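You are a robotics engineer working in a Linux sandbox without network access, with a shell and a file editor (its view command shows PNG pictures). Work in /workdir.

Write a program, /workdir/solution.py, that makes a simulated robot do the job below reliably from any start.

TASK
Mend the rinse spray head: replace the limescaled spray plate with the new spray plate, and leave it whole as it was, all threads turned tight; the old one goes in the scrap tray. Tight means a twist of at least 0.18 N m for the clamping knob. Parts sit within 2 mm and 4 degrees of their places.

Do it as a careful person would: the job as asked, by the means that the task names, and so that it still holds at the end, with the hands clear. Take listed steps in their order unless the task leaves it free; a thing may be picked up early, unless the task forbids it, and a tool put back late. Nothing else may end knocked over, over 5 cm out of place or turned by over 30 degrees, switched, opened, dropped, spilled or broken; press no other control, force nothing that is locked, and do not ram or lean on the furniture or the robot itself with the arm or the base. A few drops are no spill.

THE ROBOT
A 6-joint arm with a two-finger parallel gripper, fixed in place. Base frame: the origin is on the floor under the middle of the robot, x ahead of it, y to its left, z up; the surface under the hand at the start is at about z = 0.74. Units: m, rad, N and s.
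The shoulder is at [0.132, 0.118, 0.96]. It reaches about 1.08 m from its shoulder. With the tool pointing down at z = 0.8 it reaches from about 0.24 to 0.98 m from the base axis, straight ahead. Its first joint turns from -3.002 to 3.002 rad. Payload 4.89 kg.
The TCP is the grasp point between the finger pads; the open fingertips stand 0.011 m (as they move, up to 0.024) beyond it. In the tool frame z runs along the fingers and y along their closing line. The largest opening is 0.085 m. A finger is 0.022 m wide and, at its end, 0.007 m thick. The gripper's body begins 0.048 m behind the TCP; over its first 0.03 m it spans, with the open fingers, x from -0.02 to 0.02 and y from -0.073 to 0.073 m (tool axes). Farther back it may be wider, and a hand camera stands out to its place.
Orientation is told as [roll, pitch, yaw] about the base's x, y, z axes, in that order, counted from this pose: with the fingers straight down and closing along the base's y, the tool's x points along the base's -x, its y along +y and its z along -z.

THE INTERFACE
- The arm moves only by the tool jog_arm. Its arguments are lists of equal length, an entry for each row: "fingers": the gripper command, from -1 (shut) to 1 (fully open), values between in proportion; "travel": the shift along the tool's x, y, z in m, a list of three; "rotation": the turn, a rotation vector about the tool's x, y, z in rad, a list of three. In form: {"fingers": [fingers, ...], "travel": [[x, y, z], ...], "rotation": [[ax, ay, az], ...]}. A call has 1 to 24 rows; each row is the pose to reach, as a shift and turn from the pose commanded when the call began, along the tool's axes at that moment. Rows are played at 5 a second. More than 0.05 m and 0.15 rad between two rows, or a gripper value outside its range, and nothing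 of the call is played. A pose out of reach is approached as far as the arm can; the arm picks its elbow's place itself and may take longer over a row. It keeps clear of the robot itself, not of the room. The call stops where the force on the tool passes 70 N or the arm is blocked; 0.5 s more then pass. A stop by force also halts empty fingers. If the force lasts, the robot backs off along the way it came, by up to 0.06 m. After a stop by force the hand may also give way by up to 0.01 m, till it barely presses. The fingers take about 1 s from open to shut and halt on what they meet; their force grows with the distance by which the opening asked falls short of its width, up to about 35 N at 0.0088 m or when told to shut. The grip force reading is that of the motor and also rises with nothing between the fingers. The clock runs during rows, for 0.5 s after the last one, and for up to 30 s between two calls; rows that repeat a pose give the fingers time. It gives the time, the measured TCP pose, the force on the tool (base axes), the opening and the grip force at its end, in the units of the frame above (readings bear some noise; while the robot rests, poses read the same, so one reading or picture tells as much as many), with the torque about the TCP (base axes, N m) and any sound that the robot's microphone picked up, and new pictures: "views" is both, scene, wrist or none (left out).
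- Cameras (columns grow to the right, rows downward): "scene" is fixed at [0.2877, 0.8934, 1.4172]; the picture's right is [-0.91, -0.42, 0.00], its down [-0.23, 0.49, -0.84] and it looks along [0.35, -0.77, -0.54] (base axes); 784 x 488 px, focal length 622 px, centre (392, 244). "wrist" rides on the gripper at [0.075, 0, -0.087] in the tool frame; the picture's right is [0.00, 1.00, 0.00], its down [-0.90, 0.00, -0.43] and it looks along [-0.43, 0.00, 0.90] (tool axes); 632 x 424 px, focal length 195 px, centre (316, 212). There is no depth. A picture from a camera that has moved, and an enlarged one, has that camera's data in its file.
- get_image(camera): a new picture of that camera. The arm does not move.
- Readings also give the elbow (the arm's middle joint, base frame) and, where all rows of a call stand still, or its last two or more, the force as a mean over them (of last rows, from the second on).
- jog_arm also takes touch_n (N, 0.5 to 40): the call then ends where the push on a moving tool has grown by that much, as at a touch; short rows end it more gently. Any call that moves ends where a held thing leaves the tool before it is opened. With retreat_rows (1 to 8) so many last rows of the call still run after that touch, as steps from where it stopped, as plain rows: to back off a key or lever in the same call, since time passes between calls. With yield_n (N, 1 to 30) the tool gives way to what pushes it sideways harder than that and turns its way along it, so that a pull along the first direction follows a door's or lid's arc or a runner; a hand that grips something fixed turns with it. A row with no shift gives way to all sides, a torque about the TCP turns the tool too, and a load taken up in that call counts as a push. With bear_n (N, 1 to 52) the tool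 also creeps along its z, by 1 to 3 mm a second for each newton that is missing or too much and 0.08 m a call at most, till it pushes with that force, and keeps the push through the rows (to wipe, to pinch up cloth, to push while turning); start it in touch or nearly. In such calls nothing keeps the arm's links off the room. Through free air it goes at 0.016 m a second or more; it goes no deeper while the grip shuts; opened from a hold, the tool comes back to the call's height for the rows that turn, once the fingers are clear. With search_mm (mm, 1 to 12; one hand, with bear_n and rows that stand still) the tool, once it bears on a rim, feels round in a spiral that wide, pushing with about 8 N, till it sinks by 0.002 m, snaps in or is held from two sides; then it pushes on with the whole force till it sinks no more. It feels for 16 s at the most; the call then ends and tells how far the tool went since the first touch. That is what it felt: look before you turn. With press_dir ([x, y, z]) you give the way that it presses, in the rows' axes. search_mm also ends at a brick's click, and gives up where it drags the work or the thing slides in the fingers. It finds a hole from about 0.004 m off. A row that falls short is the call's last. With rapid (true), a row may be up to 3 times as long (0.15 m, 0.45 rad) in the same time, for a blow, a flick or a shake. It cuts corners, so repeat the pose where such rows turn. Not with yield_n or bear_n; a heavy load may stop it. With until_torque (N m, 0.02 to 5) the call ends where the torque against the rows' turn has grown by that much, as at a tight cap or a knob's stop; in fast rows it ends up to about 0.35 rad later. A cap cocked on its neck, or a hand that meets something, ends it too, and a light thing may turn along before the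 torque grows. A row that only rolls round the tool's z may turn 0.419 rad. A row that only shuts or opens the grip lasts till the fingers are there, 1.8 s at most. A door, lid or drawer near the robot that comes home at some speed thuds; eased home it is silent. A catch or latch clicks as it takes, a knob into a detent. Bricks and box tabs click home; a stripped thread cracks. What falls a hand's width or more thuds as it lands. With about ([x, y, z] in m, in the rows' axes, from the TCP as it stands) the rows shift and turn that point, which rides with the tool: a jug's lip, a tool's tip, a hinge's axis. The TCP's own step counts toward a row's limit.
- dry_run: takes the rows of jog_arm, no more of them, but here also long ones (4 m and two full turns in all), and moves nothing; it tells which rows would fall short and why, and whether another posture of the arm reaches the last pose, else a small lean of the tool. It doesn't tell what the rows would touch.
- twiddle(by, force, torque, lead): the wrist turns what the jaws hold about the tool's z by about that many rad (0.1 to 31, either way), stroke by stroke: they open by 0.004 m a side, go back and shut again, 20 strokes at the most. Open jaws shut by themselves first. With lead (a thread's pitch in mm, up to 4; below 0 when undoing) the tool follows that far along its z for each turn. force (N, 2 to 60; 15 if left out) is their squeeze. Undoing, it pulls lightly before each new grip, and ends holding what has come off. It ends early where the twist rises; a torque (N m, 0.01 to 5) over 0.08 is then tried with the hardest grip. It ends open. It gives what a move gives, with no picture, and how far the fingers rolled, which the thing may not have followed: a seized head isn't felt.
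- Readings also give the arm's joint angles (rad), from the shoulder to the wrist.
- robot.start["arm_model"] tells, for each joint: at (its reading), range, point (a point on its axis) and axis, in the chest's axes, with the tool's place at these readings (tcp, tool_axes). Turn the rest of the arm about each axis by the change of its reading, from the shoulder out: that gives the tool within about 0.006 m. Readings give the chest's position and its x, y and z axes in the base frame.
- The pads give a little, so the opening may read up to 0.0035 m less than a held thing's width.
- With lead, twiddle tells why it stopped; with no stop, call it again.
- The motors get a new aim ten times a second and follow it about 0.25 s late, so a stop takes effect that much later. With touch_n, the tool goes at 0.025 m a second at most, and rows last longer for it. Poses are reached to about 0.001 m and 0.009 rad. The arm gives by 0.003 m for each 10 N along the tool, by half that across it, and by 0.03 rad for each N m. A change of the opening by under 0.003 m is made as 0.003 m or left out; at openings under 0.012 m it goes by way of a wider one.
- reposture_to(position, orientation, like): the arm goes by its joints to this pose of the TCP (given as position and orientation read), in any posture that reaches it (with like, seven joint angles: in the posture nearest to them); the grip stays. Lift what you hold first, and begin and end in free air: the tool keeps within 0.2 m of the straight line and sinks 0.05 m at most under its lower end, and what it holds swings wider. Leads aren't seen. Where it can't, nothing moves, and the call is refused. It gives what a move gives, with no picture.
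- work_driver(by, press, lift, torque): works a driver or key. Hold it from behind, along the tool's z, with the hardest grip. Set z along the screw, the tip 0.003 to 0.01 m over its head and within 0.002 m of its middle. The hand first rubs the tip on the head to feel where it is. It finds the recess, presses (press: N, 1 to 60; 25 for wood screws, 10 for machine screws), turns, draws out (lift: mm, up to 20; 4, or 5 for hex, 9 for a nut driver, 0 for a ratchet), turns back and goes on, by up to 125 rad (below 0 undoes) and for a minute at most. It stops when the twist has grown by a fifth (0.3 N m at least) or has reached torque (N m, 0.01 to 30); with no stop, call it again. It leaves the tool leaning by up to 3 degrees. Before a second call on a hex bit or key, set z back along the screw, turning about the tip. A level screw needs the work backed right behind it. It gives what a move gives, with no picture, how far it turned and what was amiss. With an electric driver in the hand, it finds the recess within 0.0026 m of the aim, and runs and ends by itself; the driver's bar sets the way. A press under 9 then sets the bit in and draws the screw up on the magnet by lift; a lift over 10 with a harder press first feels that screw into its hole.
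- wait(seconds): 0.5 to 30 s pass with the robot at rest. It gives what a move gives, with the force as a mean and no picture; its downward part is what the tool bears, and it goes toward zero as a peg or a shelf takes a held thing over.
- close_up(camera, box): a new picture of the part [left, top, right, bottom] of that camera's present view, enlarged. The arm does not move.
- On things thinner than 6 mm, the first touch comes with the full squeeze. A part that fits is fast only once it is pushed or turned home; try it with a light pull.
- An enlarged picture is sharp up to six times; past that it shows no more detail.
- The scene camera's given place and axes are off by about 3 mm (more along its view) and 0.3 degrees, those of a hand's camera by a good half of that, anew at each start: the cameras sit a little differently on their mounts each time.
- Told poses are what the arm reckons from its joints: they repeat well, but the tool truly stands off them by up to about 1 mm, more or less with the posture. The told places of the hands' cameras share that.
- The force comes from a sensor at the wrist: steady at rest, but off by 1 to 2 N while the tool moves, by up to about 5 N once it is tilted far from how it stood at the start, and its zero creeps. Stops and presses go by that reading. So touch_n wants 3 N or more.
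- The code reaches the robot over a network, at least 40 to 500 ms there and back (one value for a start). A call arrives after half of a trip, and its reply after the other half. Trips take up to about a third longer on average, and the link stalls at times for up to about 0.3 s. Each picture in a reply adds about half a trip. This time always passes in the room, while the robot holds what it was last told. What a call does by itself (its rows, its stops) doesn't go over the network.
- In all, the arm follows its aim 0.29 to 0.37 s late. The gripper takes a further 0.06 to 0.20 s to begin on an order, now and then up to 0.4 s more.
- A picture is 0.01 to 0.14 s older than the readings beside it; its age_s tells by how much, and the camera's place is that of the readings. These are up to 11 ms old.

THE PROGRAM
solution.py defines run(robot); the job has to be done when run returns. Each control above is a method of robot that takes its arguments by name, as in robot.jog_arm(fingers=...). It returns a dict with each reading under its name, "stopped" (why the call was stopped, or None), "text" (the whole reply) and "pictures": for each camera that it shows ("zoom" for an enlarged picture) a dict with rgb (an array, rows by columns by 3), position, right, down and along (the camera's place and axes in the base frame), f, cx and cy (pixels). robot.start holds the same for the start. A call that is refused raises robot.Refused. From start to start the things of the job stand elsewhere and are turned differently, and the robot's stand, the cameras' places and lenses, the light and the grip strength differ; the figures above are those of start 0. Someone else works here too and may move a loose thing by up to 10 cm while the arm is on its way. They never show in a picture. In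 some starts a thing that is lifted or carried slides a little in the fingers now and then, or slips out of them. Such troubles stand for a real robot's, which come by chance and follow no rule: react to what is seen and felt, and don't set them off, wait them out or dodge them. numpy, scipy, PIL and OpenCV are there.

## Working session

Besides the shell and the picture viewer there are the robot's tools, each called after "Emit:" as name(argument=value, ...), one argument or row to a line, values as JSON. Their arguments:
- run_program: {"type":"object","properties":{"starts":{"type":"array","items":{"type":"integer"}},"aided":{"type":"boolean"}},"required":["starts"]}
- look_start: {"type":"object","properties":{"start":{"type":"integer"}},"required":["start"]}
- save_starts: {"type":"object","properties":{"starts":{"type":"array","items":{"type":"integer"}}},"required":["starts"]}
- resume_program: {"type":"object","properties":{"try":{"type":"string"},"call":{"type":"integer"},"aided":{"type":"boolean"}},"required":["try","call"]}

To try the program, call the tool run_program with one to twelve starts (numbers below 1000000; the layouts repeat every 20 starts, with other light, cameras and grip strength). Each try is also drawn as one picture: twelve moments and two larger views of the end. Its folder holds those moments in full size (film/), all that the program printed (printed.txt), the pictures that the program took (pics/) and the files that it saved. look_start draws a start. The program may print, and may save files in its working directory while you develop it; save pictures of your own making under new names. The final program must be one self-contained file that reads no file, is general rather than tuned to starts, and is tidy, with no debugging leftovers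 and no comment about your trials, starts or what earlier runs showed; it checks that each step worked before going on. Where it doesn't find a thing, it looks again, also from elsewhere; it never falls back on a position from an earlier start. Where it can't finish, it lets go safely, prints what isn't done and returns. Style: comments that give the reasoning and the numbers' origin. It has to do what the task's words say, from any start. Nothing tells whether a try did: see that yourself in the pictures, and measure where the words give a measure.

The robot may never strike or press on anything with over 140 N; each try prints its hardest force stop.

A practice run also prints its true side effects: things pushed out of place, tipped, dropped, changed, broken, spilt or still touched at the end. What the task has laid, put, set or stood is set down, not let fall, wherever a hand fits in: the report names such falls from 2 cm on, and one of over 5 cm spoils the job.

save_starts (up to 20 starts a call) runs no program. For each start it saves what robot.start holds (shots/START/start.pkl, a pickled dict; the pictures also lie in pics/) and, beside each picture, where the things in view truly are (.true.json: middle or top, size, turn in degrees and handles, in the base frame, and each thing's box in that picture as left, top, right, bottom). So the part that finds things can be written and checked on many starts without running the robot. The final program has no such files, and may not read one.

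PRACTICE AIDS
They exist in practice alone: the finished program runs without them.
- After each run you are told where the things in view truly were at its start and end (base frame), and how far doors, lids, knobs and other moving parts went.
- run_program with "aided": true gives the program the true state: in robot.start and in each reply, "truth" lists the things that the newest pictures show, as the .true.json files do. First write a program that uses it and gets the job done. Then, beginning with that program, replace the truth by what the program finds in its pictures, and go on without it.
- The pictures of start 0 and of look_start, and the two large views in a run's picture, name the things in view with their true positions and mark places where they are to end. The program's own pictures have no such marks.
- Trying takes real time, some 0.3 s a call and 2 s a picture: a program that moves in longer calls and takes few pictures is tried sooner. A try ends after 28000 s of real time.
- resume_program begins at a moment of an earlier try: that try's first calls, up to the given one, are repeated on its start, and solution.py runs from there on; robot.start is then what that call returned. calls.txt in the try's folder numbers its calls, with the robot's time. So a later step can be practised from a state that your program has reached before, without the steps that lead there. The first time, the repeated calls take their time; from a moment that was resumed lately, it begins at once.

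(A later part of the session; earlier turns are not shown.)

```bash
cd /workdir; cat > lib0.py <<'EOF'
import numpy as np, cv2, pickle
from scipy.spatial.transform import Rotation as Rot
R0=np.diag([-1.,1.,-1.])
def rot_of(o): return Rot.from_euler('xyz',o).as_matrix()@R0
class Arm:
    def __init__(s,robot):
        s.r=robot; s.last=robot.start; s.g=1.0
    @property
    def p(s): return np.array(s.last['position'])
    @property
    def R(s): return rot_of(s.last['orientation'])
    def go(s,p=None,o=None,g=None,step=0.04,hold=0,**kw):
        p=s.p if p is None else np.array(p,float)
        Rt=s.R if o is None else rot_of(o)
        if g is not None: s.g=g
        while True:
            R=s.R; d=R.T@(p-s.p); w=Rot.from_matrix(R.T@Rt).as_rotvec()
            n=int(max(1,np.ceil(np.linalg.norm(d)/step),np.ceil(np.linalg.norm(w)/0.14)))
            m=min(n,24-hold)
            fr=[(i+1)/n for i in range(m)]+[m/n]*hold
            s.last=s.r.jog_arm(fingers=[s.g]*len(fr),travel=[list(d*f) for f in fr],rotation=[list(w*f) for f in fr],**kw)
            if m==n or s.last['stopped']: break
        return s.last
    def show(s,tag=''):
        print('##',tag,s.last['text'].replace('\n',' | '))
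def project(c,P):
    d=np.asarray(P)-c['position']
    z=d@c['along']
    return np.stack([c['cx']+c['f']*(d@c['right'])/z,c['cy']+c['f']*(d@c['down'])/z],-1)
def zoom(robot,cam,c,P,half):
    u=project(c,P); z=(np.asarray(P)-c['position'])@c['along']
    h=half*c['f']/z
    H,W=c['rgb'].shape[:2]
    box=[int(max(0,u[0]-h*1.3)),int(max(0,u[1]-h)),int(min(W,u[0]+h*1.3)),int(min(H,u[1]+h))]
    return robot.close_up(camera=cam,box=box)
EOF
cat lib0.py > solution.py; cat >> solution.py <<'EOF'
def run(robot):
    a=Arm(robot)
    T={t['name']:t for t in robot.start['truth']}
    print(robot.start.keys())
    H=np.array(T['spray guard']['centre']); N=np.array(T['new spray plate']['centre'])
    sc=robot.start['pictures']['scene']
    r=zoom(robot,'scene',sc,H,0.06); print(r['text']); print({k:(v if k!='rgb' else v.shape) for k,v in r['pictures']['zoom'].items()})
    zoom(robot,'scene',sc,N,0.04)
    robot.close_up(camera='scene',box=[0,130,320,440])
    a.go([H[0],H[1],1.1],[0,0,0]); a.show()
    a.go([H[0]+0.12,H[1],1.05],[0,0,0],views='wrist'); a.show()
    robot.close_up(camera='wrist',box=[200,100,432,300])
    a.go([H[0],H[1],0.94],[0,0,0],views='both'); a.show()
    c=a.last['pictures']['wrist']
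    zoom(robot,'wrist',c,H,0.04)
    a.go([H[0]+0.075,H[1],0.93],[0,0,0],views='both'); a.show()
    c=a.last['pictures']['wrist']
    zoom(robot,'wrist',c,H,0.04)
    a.go([N[0],N[1],0.96],[0,0,0]); 
    a.go([N[0],N[1],0.79],[0,0,np.pi/2*0],views='both') if 0 else None
    r=robot.get_image(camera='wrist')
    zoom(robot,'wrist',r['pictures']['wrist'],N,0.04)
EOF
```

```text
(no output)
```

Emit:
run_program(
  starts=[0],
  aided=true,
)

```text
start 0: the program ran to its end; ended at 10 s after 13 calls; force stops 0; side effects: none; picture: runs/002_start0/film.png
truly, at the start (base frame, m): new spray plate middle [0.511, 0.362, 0.748], turned -74.0 degrees; spray guard middle [0.595, 0.305, 0.866], turned -90.0 degrees; clamping knob middle [0.595, 0.305, 0.887], turned -90.0 degrees; limescaled spray plate middle [0.595, 0.305, 0.863], turned -90.0 degrees; scrap tray top [0.743, 0.29, 0.744], turned 88.0 degrees; small burner cap middle [0.578, -0.21, 0.747], turned -90.0 degrees; large burner head middle [0.578, -0.3, 0.753], turned -20.0 degrees; pan support middle [0.745, -0.12, 0.771], turned -110.0 degrees; spill ring middle [0.745, -0.279, 0.749], turned -90.0 degrees
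truly, at the end (base frame, m): new spray plate middle [0.511, 0.362, 0.748], turned -74.0 degrees; spray guard middle [0.595, 0.305, 0.866], turned -90.0 degrees; clamping knob middle [0.595, 0.305, 0.887], turned -90.0 degrees; limescaled spray plate middle [0.595, 0.305, 0.863], turned -90.0 degrees; scrap tray top [0.743, 0.29, 0.744], turned 88.0 degrees; scrap tray middle [0.743, 0.29, 0.752], turned 88.0 degrees; spray head leaflet middle [0.929, 0.309, 0.873], turned -90.0 degrees
dict_keys(['stopped', 'text', 'clock', 'position', 'orientation', 'wrist_force', 'ft_torque', 'width', 'grasp_force', 'joint angles', 'elbow', 'chest position', 'chest axes', 'truth', 'pictures', 'arm_model'])
5.61 times; it has an f, cx and cy of its own
{'position': array([0.2877, 0.8934, 1.4172]), 'right': array([-0.9078, -0.4194,  0.    ]), 'down': array([-0.2257,  0.4885, -0.8428]), 'along': array([ 0.3535, -0.7651, -0.5382]), 'f': 3489.0, 'cx': 526.6, 'cy': -190.7, 'age_s': 0.088, 'rgb': (488, 784, 3)}
##  clock: 3.5 | position: [0.5948, 0.3057, 1.0997] | orientation: [-0.002, 0.0, 0.0] | wrist_force: [-0.2, 0.0, -0.8] | ft_torque: [0.0, -0.07, 0.0] | width: 0.0853 | grasp_force: 0.0 | joint angles: [0.3, 0.262, 0.0, 1.381, 1.642, 1.573, 0.3] | elbow: [0.1628, 0.039, 1.37] | joints allow a turn about the tool's z of: [2.618, -3.316] | chest position: [-0.0, 0.0002, 0.96] | chest axes: [[1.0, 0.0001, 0.0], [-0.0001, 1.0, 0.0], [0.0, 0.0, 1.0]]
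##  clock: 5.1 | position: [0.7154, 0.3045, 1.0507] | orientation: [0.0, 0.001, 0.0] | wrist_force: [-0.1, 0.6, -0.5] | ft_torque: [-0.09, -0.04, 0.03] | width: 0.0853 | grasp_force: 0.1 | joint angles: [0.248, 0.543, 0.0, 1.107, 1.648, 1.571, 0.248] | elbow: [0.2709, 0.0609, 1.3238] | joints allow a turn about the tool's z of: [2.793, -3.316] | chest position: [0.0001, 0.0001, 0.96] | chest axes: [[1.0, 0.0, 0.0], [0.0, 1.0, 0.0], [0.0, 0.0, 1.0]]
##  clock: 7.0 | position: [0.5946, 0.3052, 0.9393] | orientation: [0.0, -0.001, 0.0] | wrist_force: [-0.3, 0.6, -0.8] | ft_torque: [-0.09, -0.05, 0.0] | width: 0.0853 | grasp_force: 0.1 | joint angles: [0.298, 0.361, 0.0, 1.676, 2.039, 1.571, 0.298] | elbow: [0.202, 0.051, 1.358] | joints allow a turn about the tool's z of: [2.618, -3.316] | chest position: [-0.0, 0.0001, 0.96] | chest axes: [[1.0, 0.0, 0.0], [0.0, 1.0, 0.0], [0.0, 0.0, 1.0]]
##  clock: 8.3 | position: [0.6701, 0.3047, 0.9302] | orientation: [0.0, 0.002, 0.0] | wrist_force: [-0.2, 0.1, -0.6] | ft_torque: [-0.01, -0.05, 0.01] | width: 0.0853 | grasp_force: 0.1 | joint angles: [0.265, 0.517, 0.0, 1.468, 1.981, 1.569, 0.265] | elbow: [0.2609, 0.062, 1.3298] | joints allow a turn about the tool's z of: [2.793, -3.316] | chest position: [0.0001, 0.0001, 0.96] | chest axes: [[1.0, 0.0, -0.0001], [0.0, 1.0, 0.0], [0.0001, 0.0, 1.0]]
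```

```bash
cd /workdir; ls -R runs/002_start0; cat runs/002_start0/calls.txt | cut -c1-300
```

```text
runs/002_start0:
calls.txt
film
film.png
pics
printed.txt
solution.py

runs/002_start0/film:
00_0s.png
01_0s.png
02_5s.png
03_5s.png
04_5s.png
05_7s.png
06_7s.png
07_8s.png
08_8s.png
09_8s.png
10_10s.png
11_10s.png

runs/002_start0/pics:
000_scene.json
000_scene.png
000_wrist.json
000_wrist.png
001_zoom.json
001_zoom.png
002_zoom.json
002_zoom.png
003_zoom.json
003_zoom.png
005_wrist.json
005_wrist.png
007_zoom.json
007_zoom.png
008_scene.json
008_scene.png
008_wrist.json
008_wrist.png
009_zoom.json
009_zoom.png
010_scene.json
010_scene.png
010_wrist.json
010_wrist.png
011_zoom.json
011_zoom.png
013_wrist.json
013_wrist.png
014_zoom.json
014_zoom.png
1 0.1 s close_up
2 0.2 s close_up
3 0.3 s close_up
4 3.5 s jog_arm
5 5.1 s jog_arm
6 5.2 s close_up
7 7.0 s jog_arm
8 7.1 s close_up
9 8.3 s jog_arm
10 8.4 s close_up
11 10.2 s jog_arm
12 10.3 s get_image
13 10.4 s close_up
```

View /workdir/runs/002_start0/pics/001_zoom.png

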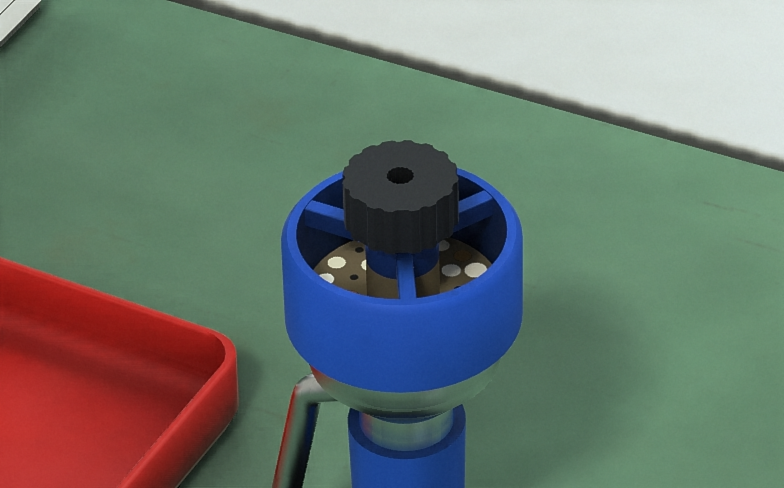

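View /workdir/runs/002_start0/pics/002_zoom.png

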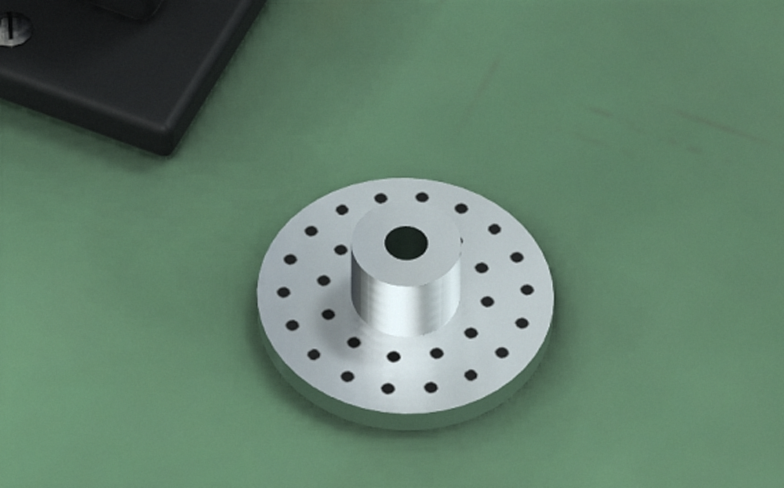

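View /workdir/runs/002_start0/pics/003_zoom.png

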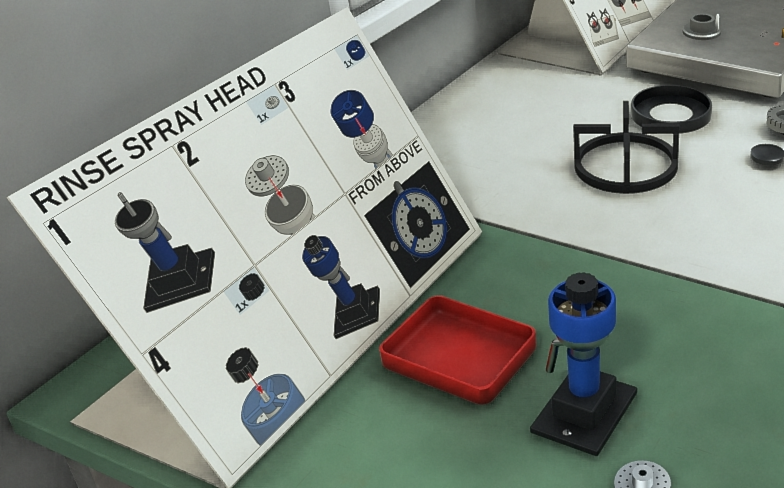

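View /workdir/runs/002_start0/pics/007_zoom.png

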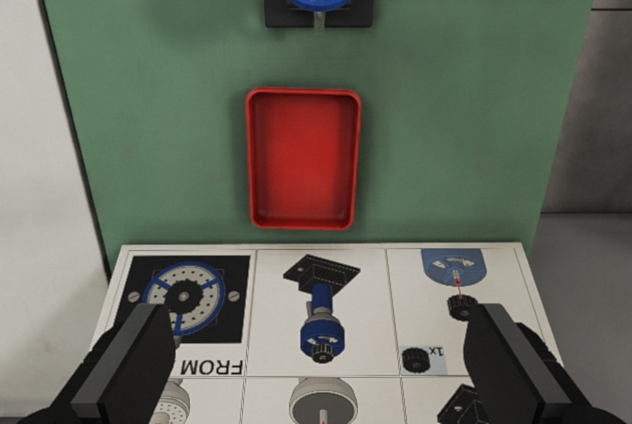

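View /workdir/runs/002_start0/pics/009_zoom.png

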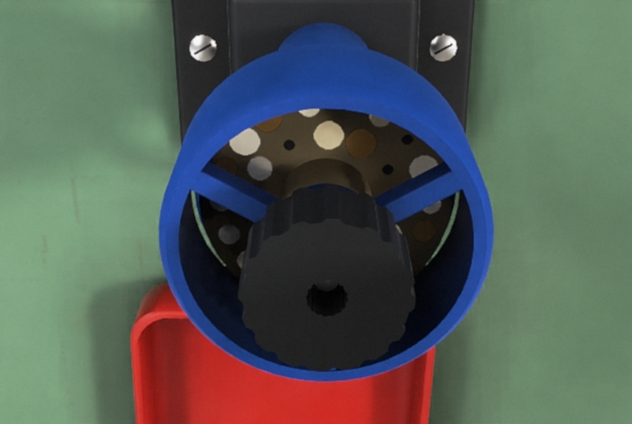

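View /workdir/runs/002_start0/pics/011_zoom.png

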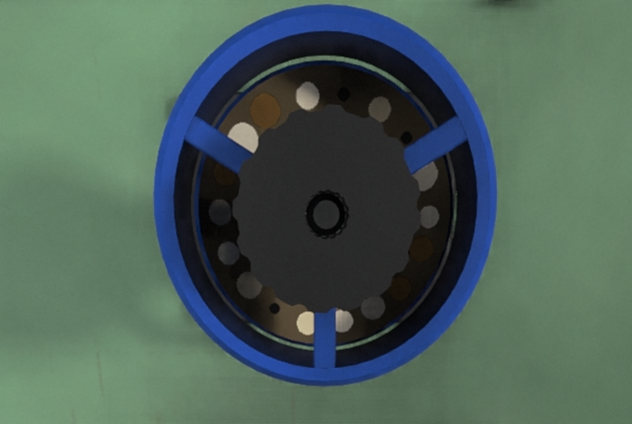

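View /workdir/runs/002_start0/pics/008_wrist.png

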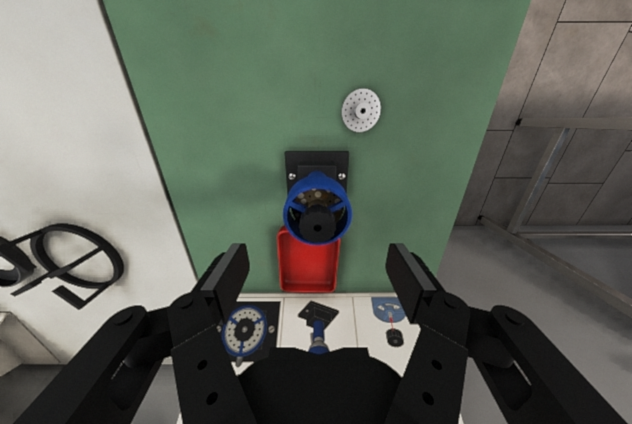

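```bash
cd /workdir; cat >> lib0.py <<'EOF'
def tip(w): return 0.011+np.sqrt(0.0575**2-(0.037-(0.085-w)/2)**2)-0.044
def G(w): return float(np.clip(w/0.085*2-1,-1,1))
def brief(a,tag):
    l=a.last
    t=[x for x in l['text'].split('\n') if not x.startswith(('chest','elbow','joint'))]
    print('##',tag,' | '.join(t))
    for x in l.get('truth',[]) or []:
        if 'spray' in x['name'] or 'knob' in x['name']: print('      ',x['name'],x.get('centre'),x.get('yaw'),x.get('tilt'))
EOF
cat lib0.py > solution.py; cat >> solution.py <<'EOF'
def run(robot):
    a=Arm(robot)
    T={t['name']:t for t in robot.start['truth']}
    H=np.array(T['spray guard']['centre']); N=np.array(T['new spray plate']['centre'])
    a.go([H[0],H[1],1.0],[0,0,0],g=G(0.045))
    a.go([H[0],H[1],0.884+tip(0.028)],[0,0,0],step=0.02,hold=1); brief(a,'at knob')
    a.go(g=-1,hold=3,views='both'); brief(a,'grip')
    a.last=robot.twiddle(by=-6.28,lead=-1.0,force=30,torque=0.8); brief(a,'tw1')
    r=robot.get_image(camera='wrist'); print([ (x['name'],x.get('centre'),x['yaw']) for x in r['truth']])
    a.last=robot.twiddle(by=-31,lead=-1.0,force=20); brief(a,'tw2')
    r=robot.get_image(camera='wrist'); print([ (x['name'],x.get('centre'),x['yaw']) for x in r['truth']])
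    zoom(robot,'scene',robot.start['pictures']['scene'],H+[0,0,0.02],0.05)
EOF
```

```text
(no output)
```

Emit:
run_program(
  starts=[0],
  aided=true,
)

```text
start 0: the program ran to its end; ended at 118 s after 8 calls; force stops 0; side effects: none; picture: runs/003_start0/film.png
truly, at the start (base frame, m): new spray plate middle [0.511, 0.362, 0.748], turned -74.0 degrees; spray guard middle [0.595, 0.305, 0.866], turned -90.0 degrees; clamping knob middle [0.595, 0.305, 0.887], turned -90.0 degrees; limescaled spray plate middle [0.595, 0.305, 0.863], turned -90.0 degrees; scrap tray top [0.743, 0.29, 0.744], turned 88.0 degrees; small burner cap middle [0.578, -0.21, 0.747], turned -90.0 degrees; large burner head middle [0.578, -0.3, 0.753], turned -20.0 degrees; pan support middle [0.745, -0.12, 0.771], turned -110.0 degrees; spill ring middle [0.745, -0.279, 0.749], turned -90.0 degrees
truly, at the end (base frame, m): new spray plate middle [0.511, 0.362, 0.748], turned -74.0 degrees; spray guard middle [0.595, 0.305, 0.866], turned -90.0 degrees; clamping knob middle [0.595, 0.305, 0.891], turned 79.0 degrees; limescaled spray plate middle [0.595, 0.305, 0.863], turned -90.0 degrees; scrap tray top [0.743, 0.29, 0.744], turned 88.0 degrees; scrap tray middle [0.743, 0.29, 0.752], turned 88.0 degrees; spray head leaflet middle [0.929, 0.309, 0.873], turned -90.0 degrees
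orce: 0.0
       new spray plate [0.511, 0.362, 0.748] -74.0 0
       spray guard [0.595, 0.305, 0.866] -90.0 0
       clamping knob [0.595, 0.305, 0.887] -90.0 0
       limescaled spray plate [0.595, 0.305, 0.863] -90.0 0
       spray head leaflet [0.929, 0.309, 0.873] -90.0 0
## grip clock: 7.3 | position: [0.5953, 0.3054, 0.908] | orientation: [0.002, 0.0, 0.0] | wrist_force: [-0.5, 2.7, -0.2] | mean force: [-0.46, 1.96, -0.26] | ft_torque: [0.0, -0.08, 0.01] | width: 0.0281 | grasp_force: 34.6
       new spray plate [0.511, 0.362, 0.748] -74.0 0
       spray guard [0.595, 0.305, 0.866] -90.0 0
       clamping knob [0.595, 0.305, 0.887] -90.0 0
       limescaled spray plate [0.595, 0.305, 0.863] -90.0 0
       spray head leaflet [0.929, 0.309, 0.873] -90.0 0
## tw1 clock: 46.5 | position: [0.5955, 0.3056, 0.9096] | orientation: [0.007, 0.0, -0.005] | wrist_force: [0.1, 0.3, -0.3] | mean force: [0.35, 0.24, -0.31] | ft_torque: [-0.03, 0.0, 0.0] | width: 0.042 | grasp_force: 0.1 | fingers rolled: -6.283 | strokes: 4
       new spray plate [0.511, 0.362, 0.748] -74.0 0
       spray guard [0.595, 0.305, 0.866] -90.0 0
       clamping knob [0.595, 0.305, 0.888] -90.0 0
       limescaled spray plate [0.595, 0.305, 0.863] -90.0 0
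       spray head leaflet [0.929, 0.309, 0.873] -90.0 0
[('new spray plate', [0.511, 0.362, 0.748], -74.0), ('spray guard', [0.595, 0.305, 0.866], -90.0), ('clamping knob', [0.595, 0.305, 0.888], -90.0), ('limescaled spray plate', [0.595, 0.305, 0.863], -90.0), ('scrap tray', None, 88.0), ('scrap tray', [0.743, 0.29, 0.752], 88.0), ('spray head leaflet', [0.929, 0.309, 0.873], -90.0)]
## tw2 clock: 117.9 | position: [0.5944, 0.3058, 0.9133] | orientation: [0.002, -0.002, 2.956] | wrist_force: [0.0, -0.3, -0.6] | mean force: [-0.03, -0.08, -0.82] | ft_torque: [0.06, 0.0, 0.0] | width: 0.042 | grasp_force: 0.0 | fingers rolled: -15.533 | strokes: 6
       new spray plate [0.511, 0.362, 0.748] -74.0 0
       spray guard [0.595, 0.305, 0.866] -90.0 0
       clamping knob [0.595, 0.305, 0.891] 79.0 0
       limescaled spray plate [0.595, 0.305, 0.863] -90.0 0
       spray head leaflet [0.929, 0.309, 0.873] -90.0 0
[('new spray plate', [0.511, 0.362, 0.748], -74.0), ('spray guard', [0.595, 0.305, 0.866], -90.0), ('clamping knob', [0.595, 0.305, 0.891], 79.0), ('limescaled spray plate', [0.595, 0.305, 0.863], -90.0), ('scrap tray', None, 88.0), ('scrap tray', [0.743, 0.29, 0.752], 88.0), ('spray head leaflet', [0.929, 0.309, 0.873], -90.0)]
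```

```bash
cd /workdir; grep '##' runs/003_start0/printed.txt; cat runs/003_start0/calls.txt; ls runs/003_start0/pics
```

```text
## at knob clock: 5.1 | position: [0.5952, 0.3049, 0.9077] | orientation: [0.002, 0.0, 0.0] | wrist_force: [-0.4, 0.3, -0.5] | ft_torque: [-0.05, -0.06, 0.02] | width: 0.0452 | grasp_force: 0.0
## grip clock: 7.3 | position: [0.5953, 0.3054, 0.908] | orientation: [0.002, 0.0, 0.0] | wrist_force: [-0.5, 2.7, -0.2] | mean force: [-0.46, 1.96, -0.26] | ft_torque: [0.0, -0.08, 0.01] | width: 0.0281 | grasp_force: 34.6
## tw1 clock: 46.5 | position: [0.5955, 0.3056, 0.9096] | orientation: [0.007, 0.0, -0.005] | wrist_force: [0.1, 0.3, -0.3] | mean force: [0.35, 0.24, -0.31] | ft_torque: [-0.03, 0.0, 0.0] | width: 0.042 | grasp_force: 0.1 | fingers rolled: -6.283 | strokes: 4
## tw2 clock: 117.9 | position: [0.5944, 0.3058, 0.9133] | orientation: [0.002, -0.002, 2.956] | wrist_force: [0.0, -0.3, -0.6] | mean force: [-0.03, -0.08, -0.82] | ft_torque: [0.06, 0.0, 0.0] | width: 0.042 | grasp_force: 0.0 | fingers rolled: -15.533 | strokes: 6
1 3.2 s jog_arm
2 5.1 s jog_arm
3 7.3 s jog_arm
4 46.5 s twiddle
5 46.5 s get_image
6 117.9 s twiddle
7 118.0 s get_image
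8 118.1 s close_up
000_scene.json
000_scene.png
000_wrist.json
000_wrist.png
004_scene.json
004_scene.png
004_wrist.json
004_wrist.png
007_wrist.json
007_wrist.png
010_wrist.json
010_wrist.png
011_zoom.json
011_zoom.png
```

```bash
cd /workdir; cat lib0.py > solution.py; cat >> solution.py <<'EOF'
def run(robot):
    a=Arm(robot)
    H=np.array([0.595,0.305,0.866])
    sc=dict(position=np.array([0.2877, 0.8934, 1.4172]),right=np.array([-0.9078, -0.4194, 0.0]),down=np.array([-0.2257, 0.4885, -0.8428]),along=np.array([0.3535, -0.7651, -0.5382]),f=622,cx=392,cy=244,rgb=np.zeros((488,784,3)))
    for i in range(5):
        a.last=robot.twiddle(by=-31,lead=-1.0,force=20); brief(a,'tw'); print(a.last['stopped'], a.last.keys())
        if a.last['width']<0.033: break
    a.g=-1
    zoom(robot,'scene',sc,H+[0,0,0.02],0.05)
    r=robot.get_image(camera='wrist'); print([ (x['name'],x.get('centre'),x['yaw']) for x in r['truth']])
    a.go(a.p+[0,0,0.03],step=0.005,views='both'); brief(a,'lift')
    zoom(robot,'scene',sc,H+[0,0,0.03],0.05)
    zoom(robot,'wrist',a.last['pictures']['wrist'],a.p-[0,0,0.03],0.04)
EOF
```

```text
(no output)
```

Emit:
resume_program(
  try="003_start0",
  call=6,
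  aided=true,
)

```text
start 0: the program ran to its end; ended at 217 s after 7 calls; force stops 0; side effects: spray nut is still touched; picture: runs/004_start0/film.png
truly, at the start (base frame, m): new spray plate middle [0.511, 0.362, 0.748], turned -74.0 degrees; spray guard middle [0.595, 0.305, 0.866], turned -90.0 degrees; clamping knob middle [0.595, 0.305, 0.887], turned -90.0 degrees; limescaled spray plate middle [0.595, 0.305, 0.863], turned -90.0 degrees; scrap tray top [0.743, 0.29, 0.744], turned 88.0 degrees; small burner cap middle [0.578, -0.21, 0.747], turned -90.0 degrees; large burner head middle [0.578, -0.3, 0.753], turned -20.0 degrees; pan support middle [0.745, -0.12, 0.771], turned -110.0 degrees; spill ring middle [0.745, -0.279, 0.749], turned -90.0 degrees
truly, at the end (base frame, m): new spray plate middle [0.511, 0.362, 0.748], turned -74.0 degrees; spray guard middle [0.595, 0.305, 0.866], turned -90.0 degrees; clamping knob middle [0.595, 0.305, 0.929], turned 79.0 degrees; limescaled spray plate middle [0.595, 0.305, 0.863], turned -90.0 degrees; scrap tray top [0.743, 0.29, 0.744], turned 88.0 degrees; scrap tray middle [0.743, 0.29, 0.752], turned 88.0 degrees; spray head leaflet middle [0.929, 0.309, 0.873], turned -90.0 degrees
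## tw clock: 181.7 | position: [0.5949, 0.3056, 0.9161] | orientation: [0.0, 0.01, 2.953] | wrist_force: [0.0, 0.5, -0.2] | mean force: [0.11, 0.38, -0.34] | ft_torque: [-0.05, -0.02, 0.02] | width: 0.042 | grasp_force: 0.0 | fingers rolled: -12.566 | strokes: 5
       new spray plate [0.511, 0.362, 0.748] -74.0 0
       spray guard [0.595, 0.305, 0.866] -90.0 0
       clamping knob [0.595, 0.305, 0.893] 79.0 0
       limescaled spray plate [0.595, 0.305, 0.863] -90.0 0
       spray head leaflet [0.929, 0.309, 0.873] -90.0 0
None dict_keys(['stopped', 'text', 'clock', 'position', 'orientation', 'wrist_force', 'mean force', 'ft_torque', 'width', 'grasp_force', 'joint angles', 'elbow', 'chest position', 'chest axes', 'fingers rolled', 'strokes', 'truth', 'pictures'])
## tw clock: 214.3 | position: [0.5943, 0.306, 0.9226] | orientation: [-0.011, 0.01, 2.951] | wrist_force: [-0.2, 0.1, -0.9] | ft_torque: [-0.01, -0.03, 0.01] | width: 0.0281 | grasp_force: 34.7 | fingers rolled: -6.283 | strokes: 3 | stopped: it has come off its thread and is still held
       new spray plate [0.511, 0.362, 0.748] -74.0 0
       spray guard [0.595, 0.305, 0.866] -90.0 0
       clamping knob [0.595, 0.305, 0.899] 79.0 1
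       limescaled spray plate [0.595, 0.305, 0.863] -90.0 0
       spray head leaflet [0.929, 0.309, 0.873] -90.0 0
it has come off its thread and is still held dict_keys(['stopped', 'text', 'clock', 'position', 'orientation', 'wrist_force', 'ft_torque', 'width', 'grasp_force', 'joint angles', 'elbow', 'chest position', 'chest axes', 'fingers rolled', 'strokes', 'truth', 'pictures'])
[('new spray plate', [0.511, 0.362, 0.748], -74.0), ('spray guard', [0.595, 0.305, 0.866], -90.0), ('clamping knob', [0.595, 0.305, 0.898], 79.0), ('limescaled spray plate', [0.595, 0.305, 0.863], -90.0), ('scrap tray', None, 88.0), ('scrap tray', [0.743, 0.29, 0.752], 88.0), ('spray head leaflet', [0.929, 0.309, 0.873], -90.0)]
## lift clock: 216.8 | position: [0.5945, 0.306, 0.9528] | orientation: [-0.011, 0.01, 2.951] | wrist_force: [-0.5, 0.4, -0.9] | ft_torque: [-0.04, -0.08, 0.0] | width: 0.0281 | grasp_force: 34.9
       new spray plate [0.511, 0.362, 0.748] -74.0 0
       spray guard [0.595, 0.305, 0.866] -90.0 0
       clamping knob [0.595, 0.305, 0.929] 79.0 1
       limescaled spray plate [0.595, 0.305, 0.863] -90.0 0
       spray head leaflet [0.929, 0.309, 0.873] -90.0 0
```

```bash
cd /workdir; d=$(ls -d runs/* | tail -1); cat $d/printed.txt; ls $d/pics
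```

```text
## tw clock: 181.7 | position: [0.5949, 0.3056, 0.9161] | orientation: [0.0, 0.01, 2.953] | wrist_force: [0.0, 0.5, -0.2] | mean force: [0.11, 0.38, -0.34] | ft_torque: [-0.05, -0.02, 0.02] | width: 0.042 | grasp_force: 0.0 | fingers rolled: -12.566 | strokes: 5
       new spray plate [0.511, 0.362, 0.748] -74.0 0
       spray guard [0.595, 0.305, 0.866] -90.0 0
       clamping knob [0.595, 0.305, 0.893] 79.0 0
       limescaled spray plate [0.595, 0.305, 0.863] -90.0 0
       spray head leaflet [0.929, 0.309, 0.873] -90.0 0
None dict_keys(['stopped', 'text', 'clock', 'position', 'orientation', 'wrist_force', 'mean force', 'ft_torque', 'width', 'grasp_force', 'joint angles', 'elbow', 'chest position', 'chest axes', 'fingers rolled', 'strokes', 'truth', 'pictures'])
## tw clock: 214.3 | position: [0.5943, 0.306, 0.9226] | orientation: [-0.011, 0.01, 2.951] | wrist_force: [-0.2, 0.1, -0.9] | ft_torque: [-0.01, -0.03, 0.01] | width: 0.0281 | grasp_force: 34.7 | fingers rolled: -6.283 | strokes: 3 | stopped: it has come off its thread and is still held
       new spray plate [0.511, 0.362, 0.748] -74.0 0
       spray guard [0.595, 0.305, 0.866] -90.0 0
       clamping knob [0.595, 0.305, 0.899] 79.0 1
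       limescaled spray plate [0.595, 0.305, 0.863] -90.0 0
       spray head leaflet [0.929, 0.309, 0.873] -90.0 0
it has come off its thread and is still held dict_keys(['stopped', 'text', 'clock', 'position', 'orientation', 'wrist_force', 'ft_torque', 'width', 'grasp_force', 'joint angles', 'elbow', 'chest position', 'chest axes', 'fingers rolled', 'strokes', 'truth', 'pictures'])
[('new spray plate', [0.511, 0.362, 0.748], -74.0), ('spray guard', [0.595, 0.305, 0.866], -90.0), ('clamping knob', [0.595, 0.305, 0.898], 79.0), ('limescaled spray plate', [0.595, 0.305, 0.863], -90.0), ('scrap tray', None, 88.0), ('scrap tray', [0.743, 0.29, 0.752], 88.0), ('spray head leaflet', [0.929, 0.309, 0.873], -90.0)]
## lift clock: 216.8 | position: [0.5945, 0.306, 0.9528] | orientation: [-0.011, 0.01, 2.951] | wrist_force: [-0.5, 0.4, -0.9] | ft_torque: [-0.04, -0.08, 0.0] | width: 0.0281 | grasp_force: 34.9
       new spray plate [0.511, 0.362, 0.748] -74.0 0
       spray guard [0.595, 0.305, 0.866] -90.0 0
       clamping knob [0.595, 0.305, 0.929] 79.0 1
       limescaled spray plate [0.595, 0.305, 0.863] -90.0 0
       spray head leaflet [0.929, 0.309, 0.873] -90.0 0
015_zoom.json
015_zoom.png
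016_wrist.json
016_wrist.png
017_scene.json
017_scene.png
017_wrist.json
017_wrist.png
018_zoom.json
018_zoom.png
019_zoom.json
019_zoom.png
```

```bash
cd /workdir; cat > mont.py <<'EOF'
import sys
from PIL import Image, ImageDraw
out=sys.argv[1]; cols=int(sys.argv[2]); sc=float(sys.argv[3]); fs=sys.argv[4:]
ims=[Image.open(f).convert('RGB') for f in fs]
ims=[i.resize((int(i.width*sc),int(i.height*sc)),Image.LANCZOS) for i in ims]
w=max(i.width for i in ims); h=max(i.height for i in ims)
W=Image.new('RGB',(w*cols,h*((len(ims)+cols-1)//cols)))
for k,i in enumerate(ims):
    ImageDraw.Draw(i).text((3,3),'/'.join(fs[k].split('/')[-3::2]),fill=(255,255,0))
    W.paste(i,((k%cols)*w,(k//cols)*h))
W.save(out)
EOF
d=runs/004_start0/pics; python3 mont.py my/m.png 2 1 $d/018_zoom.png $d/019_zoom.png $d/017_wrist.png $d/016_wrist.png
```

```text
(no output)
```

View /workdir/my/m.png

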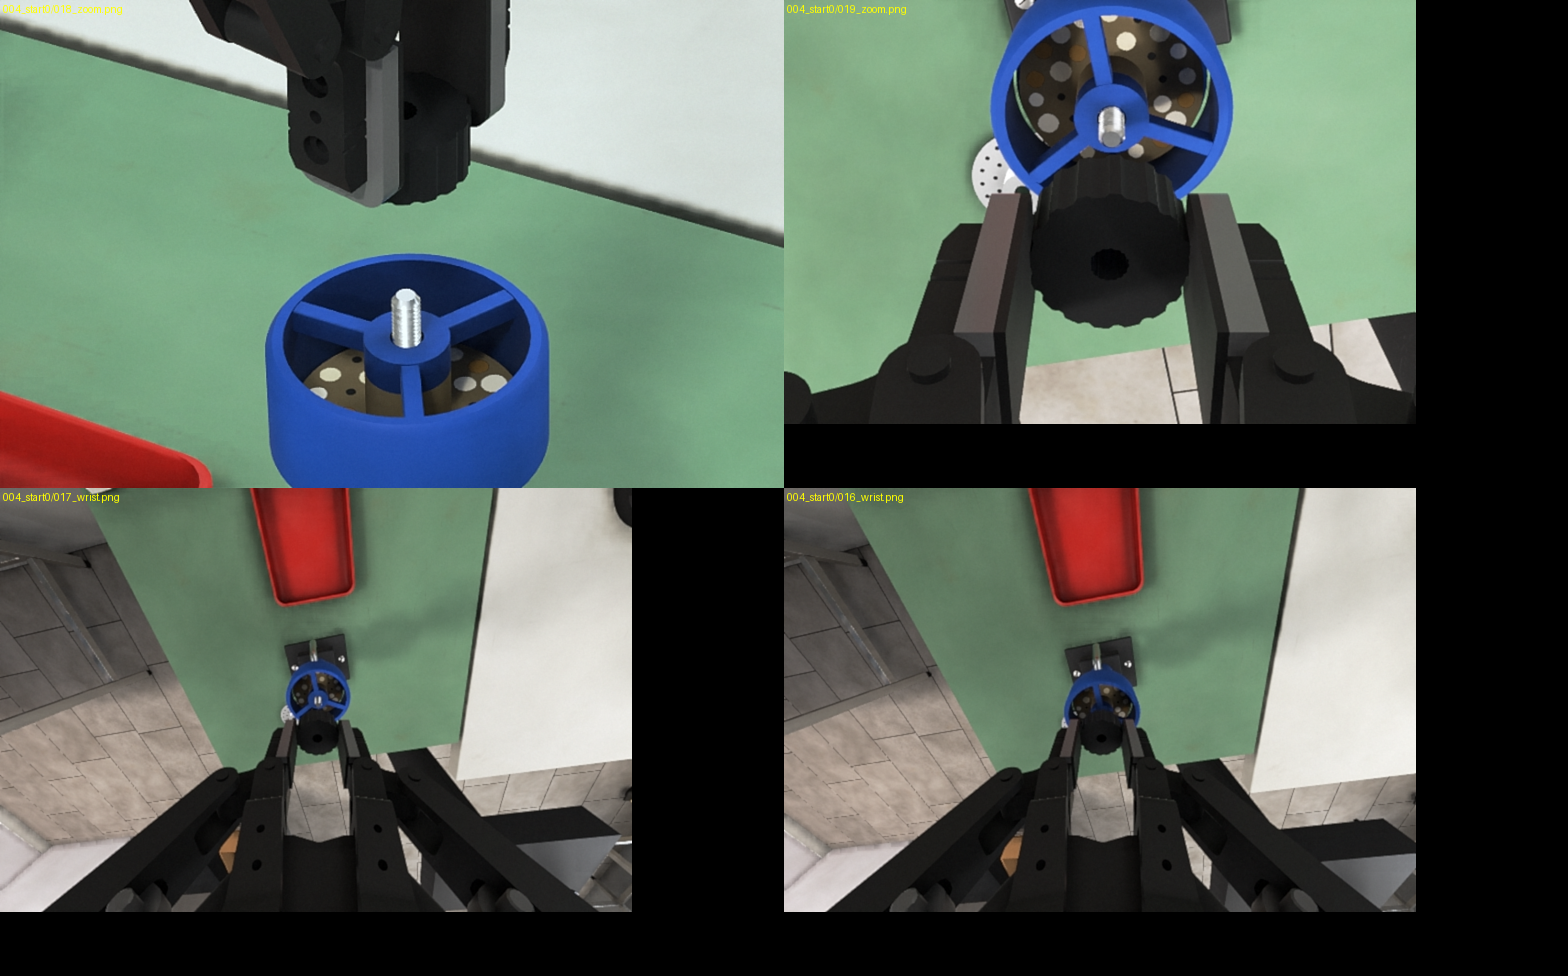

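```bash
cd /workdir; cat lib0.py > solution.py; cat >> solution.py <<'EOF'
import json
def run(robot):
    a=Arm(robot); a.g=-1
    H=np.array([0.595,0.305,0.866])
    sc=dict(position=np.array([0.2877, 0.8934, 1.4172]),right=np.array([-0.9078, -0.4194, 0.0]),down=np.array([-0.2257, 0.4885, -0.8428]),along=np.array([0.3535, -0.7651, -0.5382]),f=622,cx=392,cy=244,rgb=np.zeros((488,784,3)))
    def wz(P,half=0.04):
        c=dict(position=a.p+a.R@[0.075,0,-0.087],right=a.R@[0,1,0],down=a.R@[-0.902,0,-0.431],along=a.R@[-0.431,0,0.902],f=195,cx=316,cy=212,rgb=np.zeros((424,632,3)))
        r=zoom(robot,'wrist',c,P,half)
        print('   truth',[ (x['name'],x.get('centre'),x['yaw'],x.get('tilt')) for x in r.get('truth',[])])
    O=[0,0,0]
    a.go([H[0],H[1],0.96],O); brief(a,'up')
    K=np.array([0.49,0.17]); Gd=np.array([0.6,0.15]); N=np.array([0.511,0.362]); T=np.array([0.743,0.29])
    a.go([*K,0.96],O); a.go([*K,0.785],O); 
    a.go([*K,0.76],O,step=0.003,touch_n=4); brief(a,'knob down')
    a.go(g=G(0.045),hold=3); brief(a,'open')
    a.go([*K,0.80],O); wz([*K,0.75]); zoom(robot,'scene',sc,[*K,0.85],0.13)
    a.go([*K,0.95],O,g=1)
    a.go([H[0],H[1],0.95],O); a.go([H[0],H[1],0.92],O); wz([H[0],H[1],0.879])
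    a.go([H[0],H[1],0.879],O,step=0.02); brief(a,'at guard')
    a.go(g=-1,hold=4); brief(a,'grip guard'); wz([H[0],H[1],0.879])
    a.go([H[0],H[1],0.93],O,step=0.005); brief(a,'lift guard'); wz([H[0],H[1],0.92],0.05); zoom(robot,'scene',sc,H+[0,0,0.02],0.05)
    a.go([*Gd,0.93],O); a.go([*Gd,0.78],O); 
    a.go([*Gd,0.755],O,step=0.003,touch_n=4); brief(a,'guard down')
    a.go(g=1,hold=3); brief(a,'open')
    a.go([*Gd,0.80],O); wz([*Gd,0.76])
    a.go([*Gd,0.95],O,g=G(0.035))
    a.go([H[0],H[1],0.95],O); a.go([H[0],H[1],0.92],O); wz([H[0],H[1],0.871]); zoom(robot,'scene',sc,H,0.05)
    a.go([H[0],H[1],0.8615+tip(0.018)],O,step=0.02); brief(a,'at plate')
    a.go(g=-1,hold=4); brief(a,'grip plate'); wz([H[0],H[1],0.871])
    a.go([H[0],H[1],0.93],O,step=0.005); brief(a,'lift plate'); wz([H[0],H[1],0.90],0.05); zoom(robot,'scene',sc,H+[0,0,0.01],0.05)
    a.go([*T,0.93],O); a.go([*T,0.79],[0,0,1.5708]); 
    a.go([*T,0.76],step=0.003,touch_n=4); brief(a,'plate down')
    a.go(g=G(0.035),hold=3); brief(a,'open')
    a.go([*T,0.82]); wz([*T,0.75],0.07); zoom(robot,'scene',sc,[*T,0.88],0.13)
    a.go([*T,0.95]); a.go([H[0],H[1],0.95],O); a.go([H[0],H[1],0.92],O); wz([H[0],H[1],0.871]); zoom(robot,'scene',sc,H+[0,0,-0.03],0.09)
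    a.go([*N,0.94],O); a.go([*N,0.80],O); wz([*N,0.75]); brief(a,'over new')
    a.go([*N,0.7465+tip(0.018)],O,step=0.02); brief(a,'at new')
    a.go(g=-1,hold=4); brief(a,'grip new'); wz([*N,0.75]); zoom(robot,'scene',sc,[*N,0.85],0.13)
    a.go([*N,0.935],O); a.go([H[0],H[1],0.935],O); brief(a,'over stud'); wz([H[0],H[1],0.90],0.045)
    a.go([H[0],H[1],0.88],O,step=0.003,touch_n=5); brief(a,'new down'); wz([H[0],H[1],0.871])
EOF
```

```text
(no output)
```

Emit:
resume_program(
  try="004_start0",
  call=11,
  aided=true,
)

```text
start 0: the program ran to its end; ended at 291 s after 59 calls; force stops 0; side effects: spray plate is still touched; picture: runs/005_start0/film.png
truly, at the start (base frame, m): new spray plate middle [0.511, 0.362, 0.748], turned -74.0 degrees; spray guard middle [0.595, 0.305, 0.866], turned -90.0 degrees; clamping knob middle [0.595, 0.305, 0.887], turned -90.0 degrees; limescaled spray plate middle [0.595, 0.305, 0.863], turned -90.0 degrees; scrap tray top [0.743, 0.29, 0.744], turned 88.0 degrees; small burner cap middle [0.578, -0.21, 0.747], turned -90.0 degrees; large burner head middle [0.578, -0.3, 0.753], turned -20.0 degrees; pan support middle [0.745, -0.12, 0.771], turned -110.0 degrees; spill ring middle [0.745, -0.279, 0.749], turned -90.0 degrees
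truly, at the end (base frame, m): new spray plate middle [0.596, 0.305, 0.863], turned -67.0 degrees; spray guard middle [0.6, 0.15, 0.753], turned -90.0 degrees; clamping knob middle [0.49, 0.169, 0.748], turned -90.0 degrees; limescaled spray plate middle [0.743, 0.289, 0.752], turned 0.0 degrees; scrap tray top [0.743, 0.29, 0.744], turned 88.0 degrees; scrap tray middle [0.743, 0.29, 0.752], turned 88.0 degrees; spray head leaflet middle [0.929, 0.309, 0.873], turned -90.0 degrees
-0.53, 0.34, 0.1] | ft_torque: [-0.02, -0.05, 0.03] | width: 0.0168 | grasp_force: 34.9
       new spray plate [0.511, 0.361, 0.748] -67.0 0
       spray guard [0.6, 0.15, 0.753] -90.0 0
       clamping knob [0.49, 0.169, 0.748] -90.0 0
       limescaled spray plate [0.743, 0.289, 0.752] 0.0 0
       spray head leaflet [0.929, 0.309, 0.873] -90.0 0
   truth [('new spray plate', [0.511, 0.361, 0.748], -67.0, 0), ('spray guard', [0.6, 0.15, 0.753], -90.0, 0), ('clamping knob', [0.49, 0.169, 0.748], -90.0, 0), ('limescaled spray plate', [0.743, 0.289, 0.752], 0.0, 0), ('scrap tray', None, 88.0, None), ('scrap tray', [0.743, 0.29, 0.752], 88.0, 0), ('spray head leaflet', [0.929, 0.309, 0.873], -90.0, 0)]
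## over stud clock: 285.9 | position: [0.5951, 0.3057, 0.9357] | orientation: [0.0, 0.002, 0.0] | wrist_force: [0.0, -0.1, -0.7] | ft_torque: [0.01, -0.01, 0.0] | width: 0.0168 | grasp_force: 35.5
       new spray plate [0.596, 0.305, 0.912] -67.0 0
       spray guard [0.6, 0.15, 0.753] -90.0 0
       clamping knob [0.49, 0.169, 0.748] -90.0 0
       limescaled spray plate [0.743, 0.289, 0.752] 0.0 0
       spray head leaflet [0.929, 0.309, 0.873] -90.0 0
   truth [('new spray plate', [0.596, 0.305, 0.912], -67.0, 0), ('spray guard', [0.6, 0.15, 0.753], -90.0, 0), ('clamping knob', [0.49, 0.169, 0.748], -90.0, 0), ('limescaled spray plate', [0.743, 0.289, 0.752], 0.0, 0), ('scrap tray', None, 88.0, None), ('scrap tray', [0.743, 0.29, 0.752], 88.0, 0), ('spray head leaflet', [0.929, 0.309, 0.873], -90.0, 0)]
## new down clock: 290.5 | position: [0.595, 0.3053, 0.8862] | orientation: [0.002, 0.002, 0.0] | wrist_force: [-0.3, 0.9, 0.3] | ft_torque: [-0.05, 0.07, 0.03] | width: 0.0168 | grasp_force: 34.4 | stopped in row 19: the force on the tool changed by as much as was asked; the commanded pose now lies on the row's line, as far along as the tool got
       new spray plate [0.596, 0.305, 0.863] -67.0 0
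       spray guard [0.6, 0.15, 0.753] -90.0 0
       clamping knob [0.49, 0.169, 0.748] -90.0 0
       limescaled spray plate [0.743, 0.289, 0.752] 0.0 0
       spray head leaflet [0.929, 0.309, 0.873] -90.0 0
   truth [('new spray plate', [0.596, 0.305, 0.863], -67.0, 0), ('spray guard', [0.6, 0.15, 0.753], -90.0, 0), ('clamping knob', [0.49, 0.169, 0.748], -90.0, 0), ('limescaled spray plate', [0.743, 0.289, 0.752], 0.0, 0), ('scrap tray', None, 88.0, None), ('scrap tray', [0.743, 0.29, 0.752], 88.0, 0), ('spray head leaflet', [0.929, 0.309, 0.873], -90.0, 0)]
```

```bash
cd /workdir; d=$(ls -d runs/* | tail -1); grep '##' $d/printed.txt | cut -c1-330; ls $d/pics/*.png
```

```text
## up clock: 222.0 | position: [0.5946, 0.3049, 0.9601] | orientation: [0.002, 0.0, 0.003] | wrist_force: [-0.3, 0.4, -0.5] | ft_torque: [-0.05, -0.04, 0.0] | width: 0.0281 | grasp_force: 34.9
## knob down clock: 227.4 | position: [0.49, 0.1698, 0.7726] | orientation: [0.003, 0.0, 0.002] | wrist_force: [0.0, -0.1, 0.2] | ft_torque: [0.0, -0.05, 0.04] | width: 0.0281 | grasp_force: 34.9 | stopped in row 7: the force on the tool changed by as much as was asked; the commanded pose now lies on the row's line, as far along
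## open clock: 229.4 | position: [0.49, 0.1697, 0.7727] | orientation: [0.003, 0.0, 0.002] | wrist_force: [-0.2, 0.3, -0.3] | mean force: [-0.24, 0.09, -0.2] | ft_torque: [-0.05, -0.03, 0.04] | width: 0.0447 | grasp_force: 0.0
## at guard clock: 236.2 | position: [0.5946, 0.3048, 0.8785] | orientation: [0.002, 0.0, 0.002] | wrist_force: [0.1, 0.6, -0.2] | ft_torque: [-0.06, 0.01, 0.03] | width: 0.0847 | grasp_force: 0.0
## grip guard clock: 238.6 | position: [0.5946, 0.3048, 0.8786] | orientation: [0.004, -0.002, 0.002] | wrist_force: [0.0, 0.6, 0.3] | mean force: [-0.06, 0.45, 0.26] | ft_torque: [-0.07, -0.01, 0.03] | width: 0.0589 | grasp_force: 34.2
## lift guard clock: 241.6 | position: [0.595, 0.305, 0.9295] | orientation: [0.0, 0.005, 0.002] | wrist_force: [-0.1, -0.1, -0.6] | ft_torque: [0.03, -0.01, 0.01] | width: 0.0589 | grasp_force: 33.8
## guard down clock: 246.9 | position: [0.6002, 0.15, 0.7659] | orientation: [-0.002, 0.0, 0.002] | wrist_force: [0.0, 0.0, 0.2] | ft_torque: [0.04, -0.05, 0.02] | width: 0.0589 | grasp_force: 34.0 | stopped in row 8: the force on the tool changed by as much as was asked; the commanded pose now lies on the row's line, as far alo
## open clock: 248.9 | position: [0.6001, 0.15, 0.7659] | orientation: [-0.002, 0.0, 0.002] | wrist_force: [-0.4, 0.2, -0.3] | mean force: [-0.32, 0.15, -0.19] | ft_torque: [-0.02, -0.06, 0.02] | width: 0.0847 | grasp_force: 0.1
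## at plate clock: 255.3 | position: [0.5951, 0.3044, 0.8857] | orientation: [0.005, 0.004, 0.002] | wrist_force: [-0.2, -0.3, -0.1] | ft_torque: [0.05, -0.02, 0.01] | width: 0.0351 | grasp_force: 0.1
## grip plate clock: 257.4 | position: [0.5951, 0.3047, 0.8857] | orientation: [0.005, 0.004, 0.002] | wrist_force: [-0.1, 2.0, -0.2] | mean force: [-0.1, 1.37, -0.11] | ft_torque: [0.02, -0.01, 0.02] | width: 0.018 | grasp_force: 35.5
## lift plate clock: 260.1 | position: [0.5951, 0.3045, 0.93] | orientation: [-0.003, 0.0, 0.002] | wrist_force: [-0.1, 0.0, -0.8] | ft_torque: [0.01, -0.02, 0.01] | width: 0.018 | grasp_force: 34.5
## plate down clock: 267.0 | position: [0.7425, 0.2901, 0.7746] | orientation: [-0.002, -0.003, 1.574] | wrist_force: [0.6, 0.4, 0.4] | ft_torque: [-0.04, 0.05, 0.04] | width: 0.018 | grasp_force: 34.2 | stopped in row 7: the force on the tool changed by as much as was asked; the commanded pose now lies on the row's line, as far
## open clock: 269.0 | position: [0.7425, 0.2901, 0.7746] | orientation: [-0.002, -0.003, 1.574] | wrist_force: [0.1, 0.2, -0.4] | mean force: [0.27, 0.36, -0.19] | ft_torque: [-0.02, 0.0, 0.03] | width: 0.0348 | grasp_force: 0.1
## over new clock: 279.0 | position: [0.511, 0.3619, 0.8004] | orientation: [0.0, 0.002, 0.0] | wrist_force: [-0.3, 0.0, -0.5] | ft_torque: [0.03, -0.06, 0.01] | width: 0.0348 | grasp_force: 0.1
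## at new clock: 280.3 | position: [0.5107, 0.362, 0.7711] | orientation: [0.0, 0.002, 0.0] | wrist_force: [-0.4, 0.4, 0.1] | ft_torque: [-0.04, -0.07, 0.02] | width: 0.0348 | grasp_force: 0.0
## grip new clock: 282.6 | position: [0.5107, 0.3621, 0.771] | orientation: [0.0, 0.002, 0.0] | wrist_force: [-0.4, 0.4, 0.0] | mean force: [-0.53, 0.34, 0.1] | ft_torque: [-0.02, -0.05, 0.03] | width: 0.0168 | grasp_force: 34.9
## over stud clock: 285.9 | position: [0.5951, 0.3057, 0.9357] | orientation: [0.0, 0.002, 0.0] | wrist_force: [0.0, -0.1, -0.7] | ft_torque: [0.01, -0.01, 0.0] | width: 0.0168 | grasp_force: 35.5
## new down clock: 290.5 | position: [0.595, 0.3053, 0.8862] | orientation: [0.002, 0.002, 0.0] | wrist_force: [-0.3, 0.9, 0.3] | ft_torque: [-0.05, 0.07, 0.03] | width: 0.0168 | grasp_force: 34.4 | stopped in row 19: the force on the tool changed by as much as was asked; the commanded pose now lies on the row's line, as far alo
runs/005_start0/pics/019_scene.png
runs/005_start0/pics/019_wrist.png
runs/005_start0/pics/027_zoom.png
runs/005_start0/pics/028_zoom.png
runs/005_start0/pics/032_zoom.png
runs/005_start0/pics/035_zoom.png
runs/005_start0/pics/038_zoom.png
runs/005_start0/pics/039_zoom.png
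runs/005_start0/pics/045_zoom.png
runs/005_start0/pics/049_zoom.png
runs/005_start0/pics/050_zoom.png
runs/005_start0/pics/054_zoom.png
runs/005_start0/pics/056_zoom.png
runs/005_start0/pics/057_zoom.png
runs/005_start0/pics/064_zoom.png
runs/005_start0/pics/065_zoom.png
runs/005_start0/pics/069_zoom.png
runs/005_start0/pics/070_zoom.png
runs/005_start0/pics/073_zoom.png
runs/005_start0/pics/076_zoom.png
runs/005_start0/pics/077_zoom.png
runs/005_start0/pics/081_zoom.png
runs/005_start0/pics/083_zoom.png
```

```bash
cd /workdir; d=runs/005_start0/pics; python3 mont.py my/m.png 3 0.8 $d/027_zoom.png $d/032_zoom.png $d/035_zoom.png $d/038_zoom.png $d/045_zoom.png $d/049_zoom.png $d/054_zoom.png $d/056_zoom.png $d/064_zoom.png $d/069_zoom.png $d/073_zoom.png $d/081_zoom.png; python3 mont.py my/m2.png 3 0.7 $d/028_zoom.png $d/039_zoom.png $d/057_zoom.png $d/065_zoom.png $d/070_zoom.png $d/077_zoom.png
```

```text
(no output)
```

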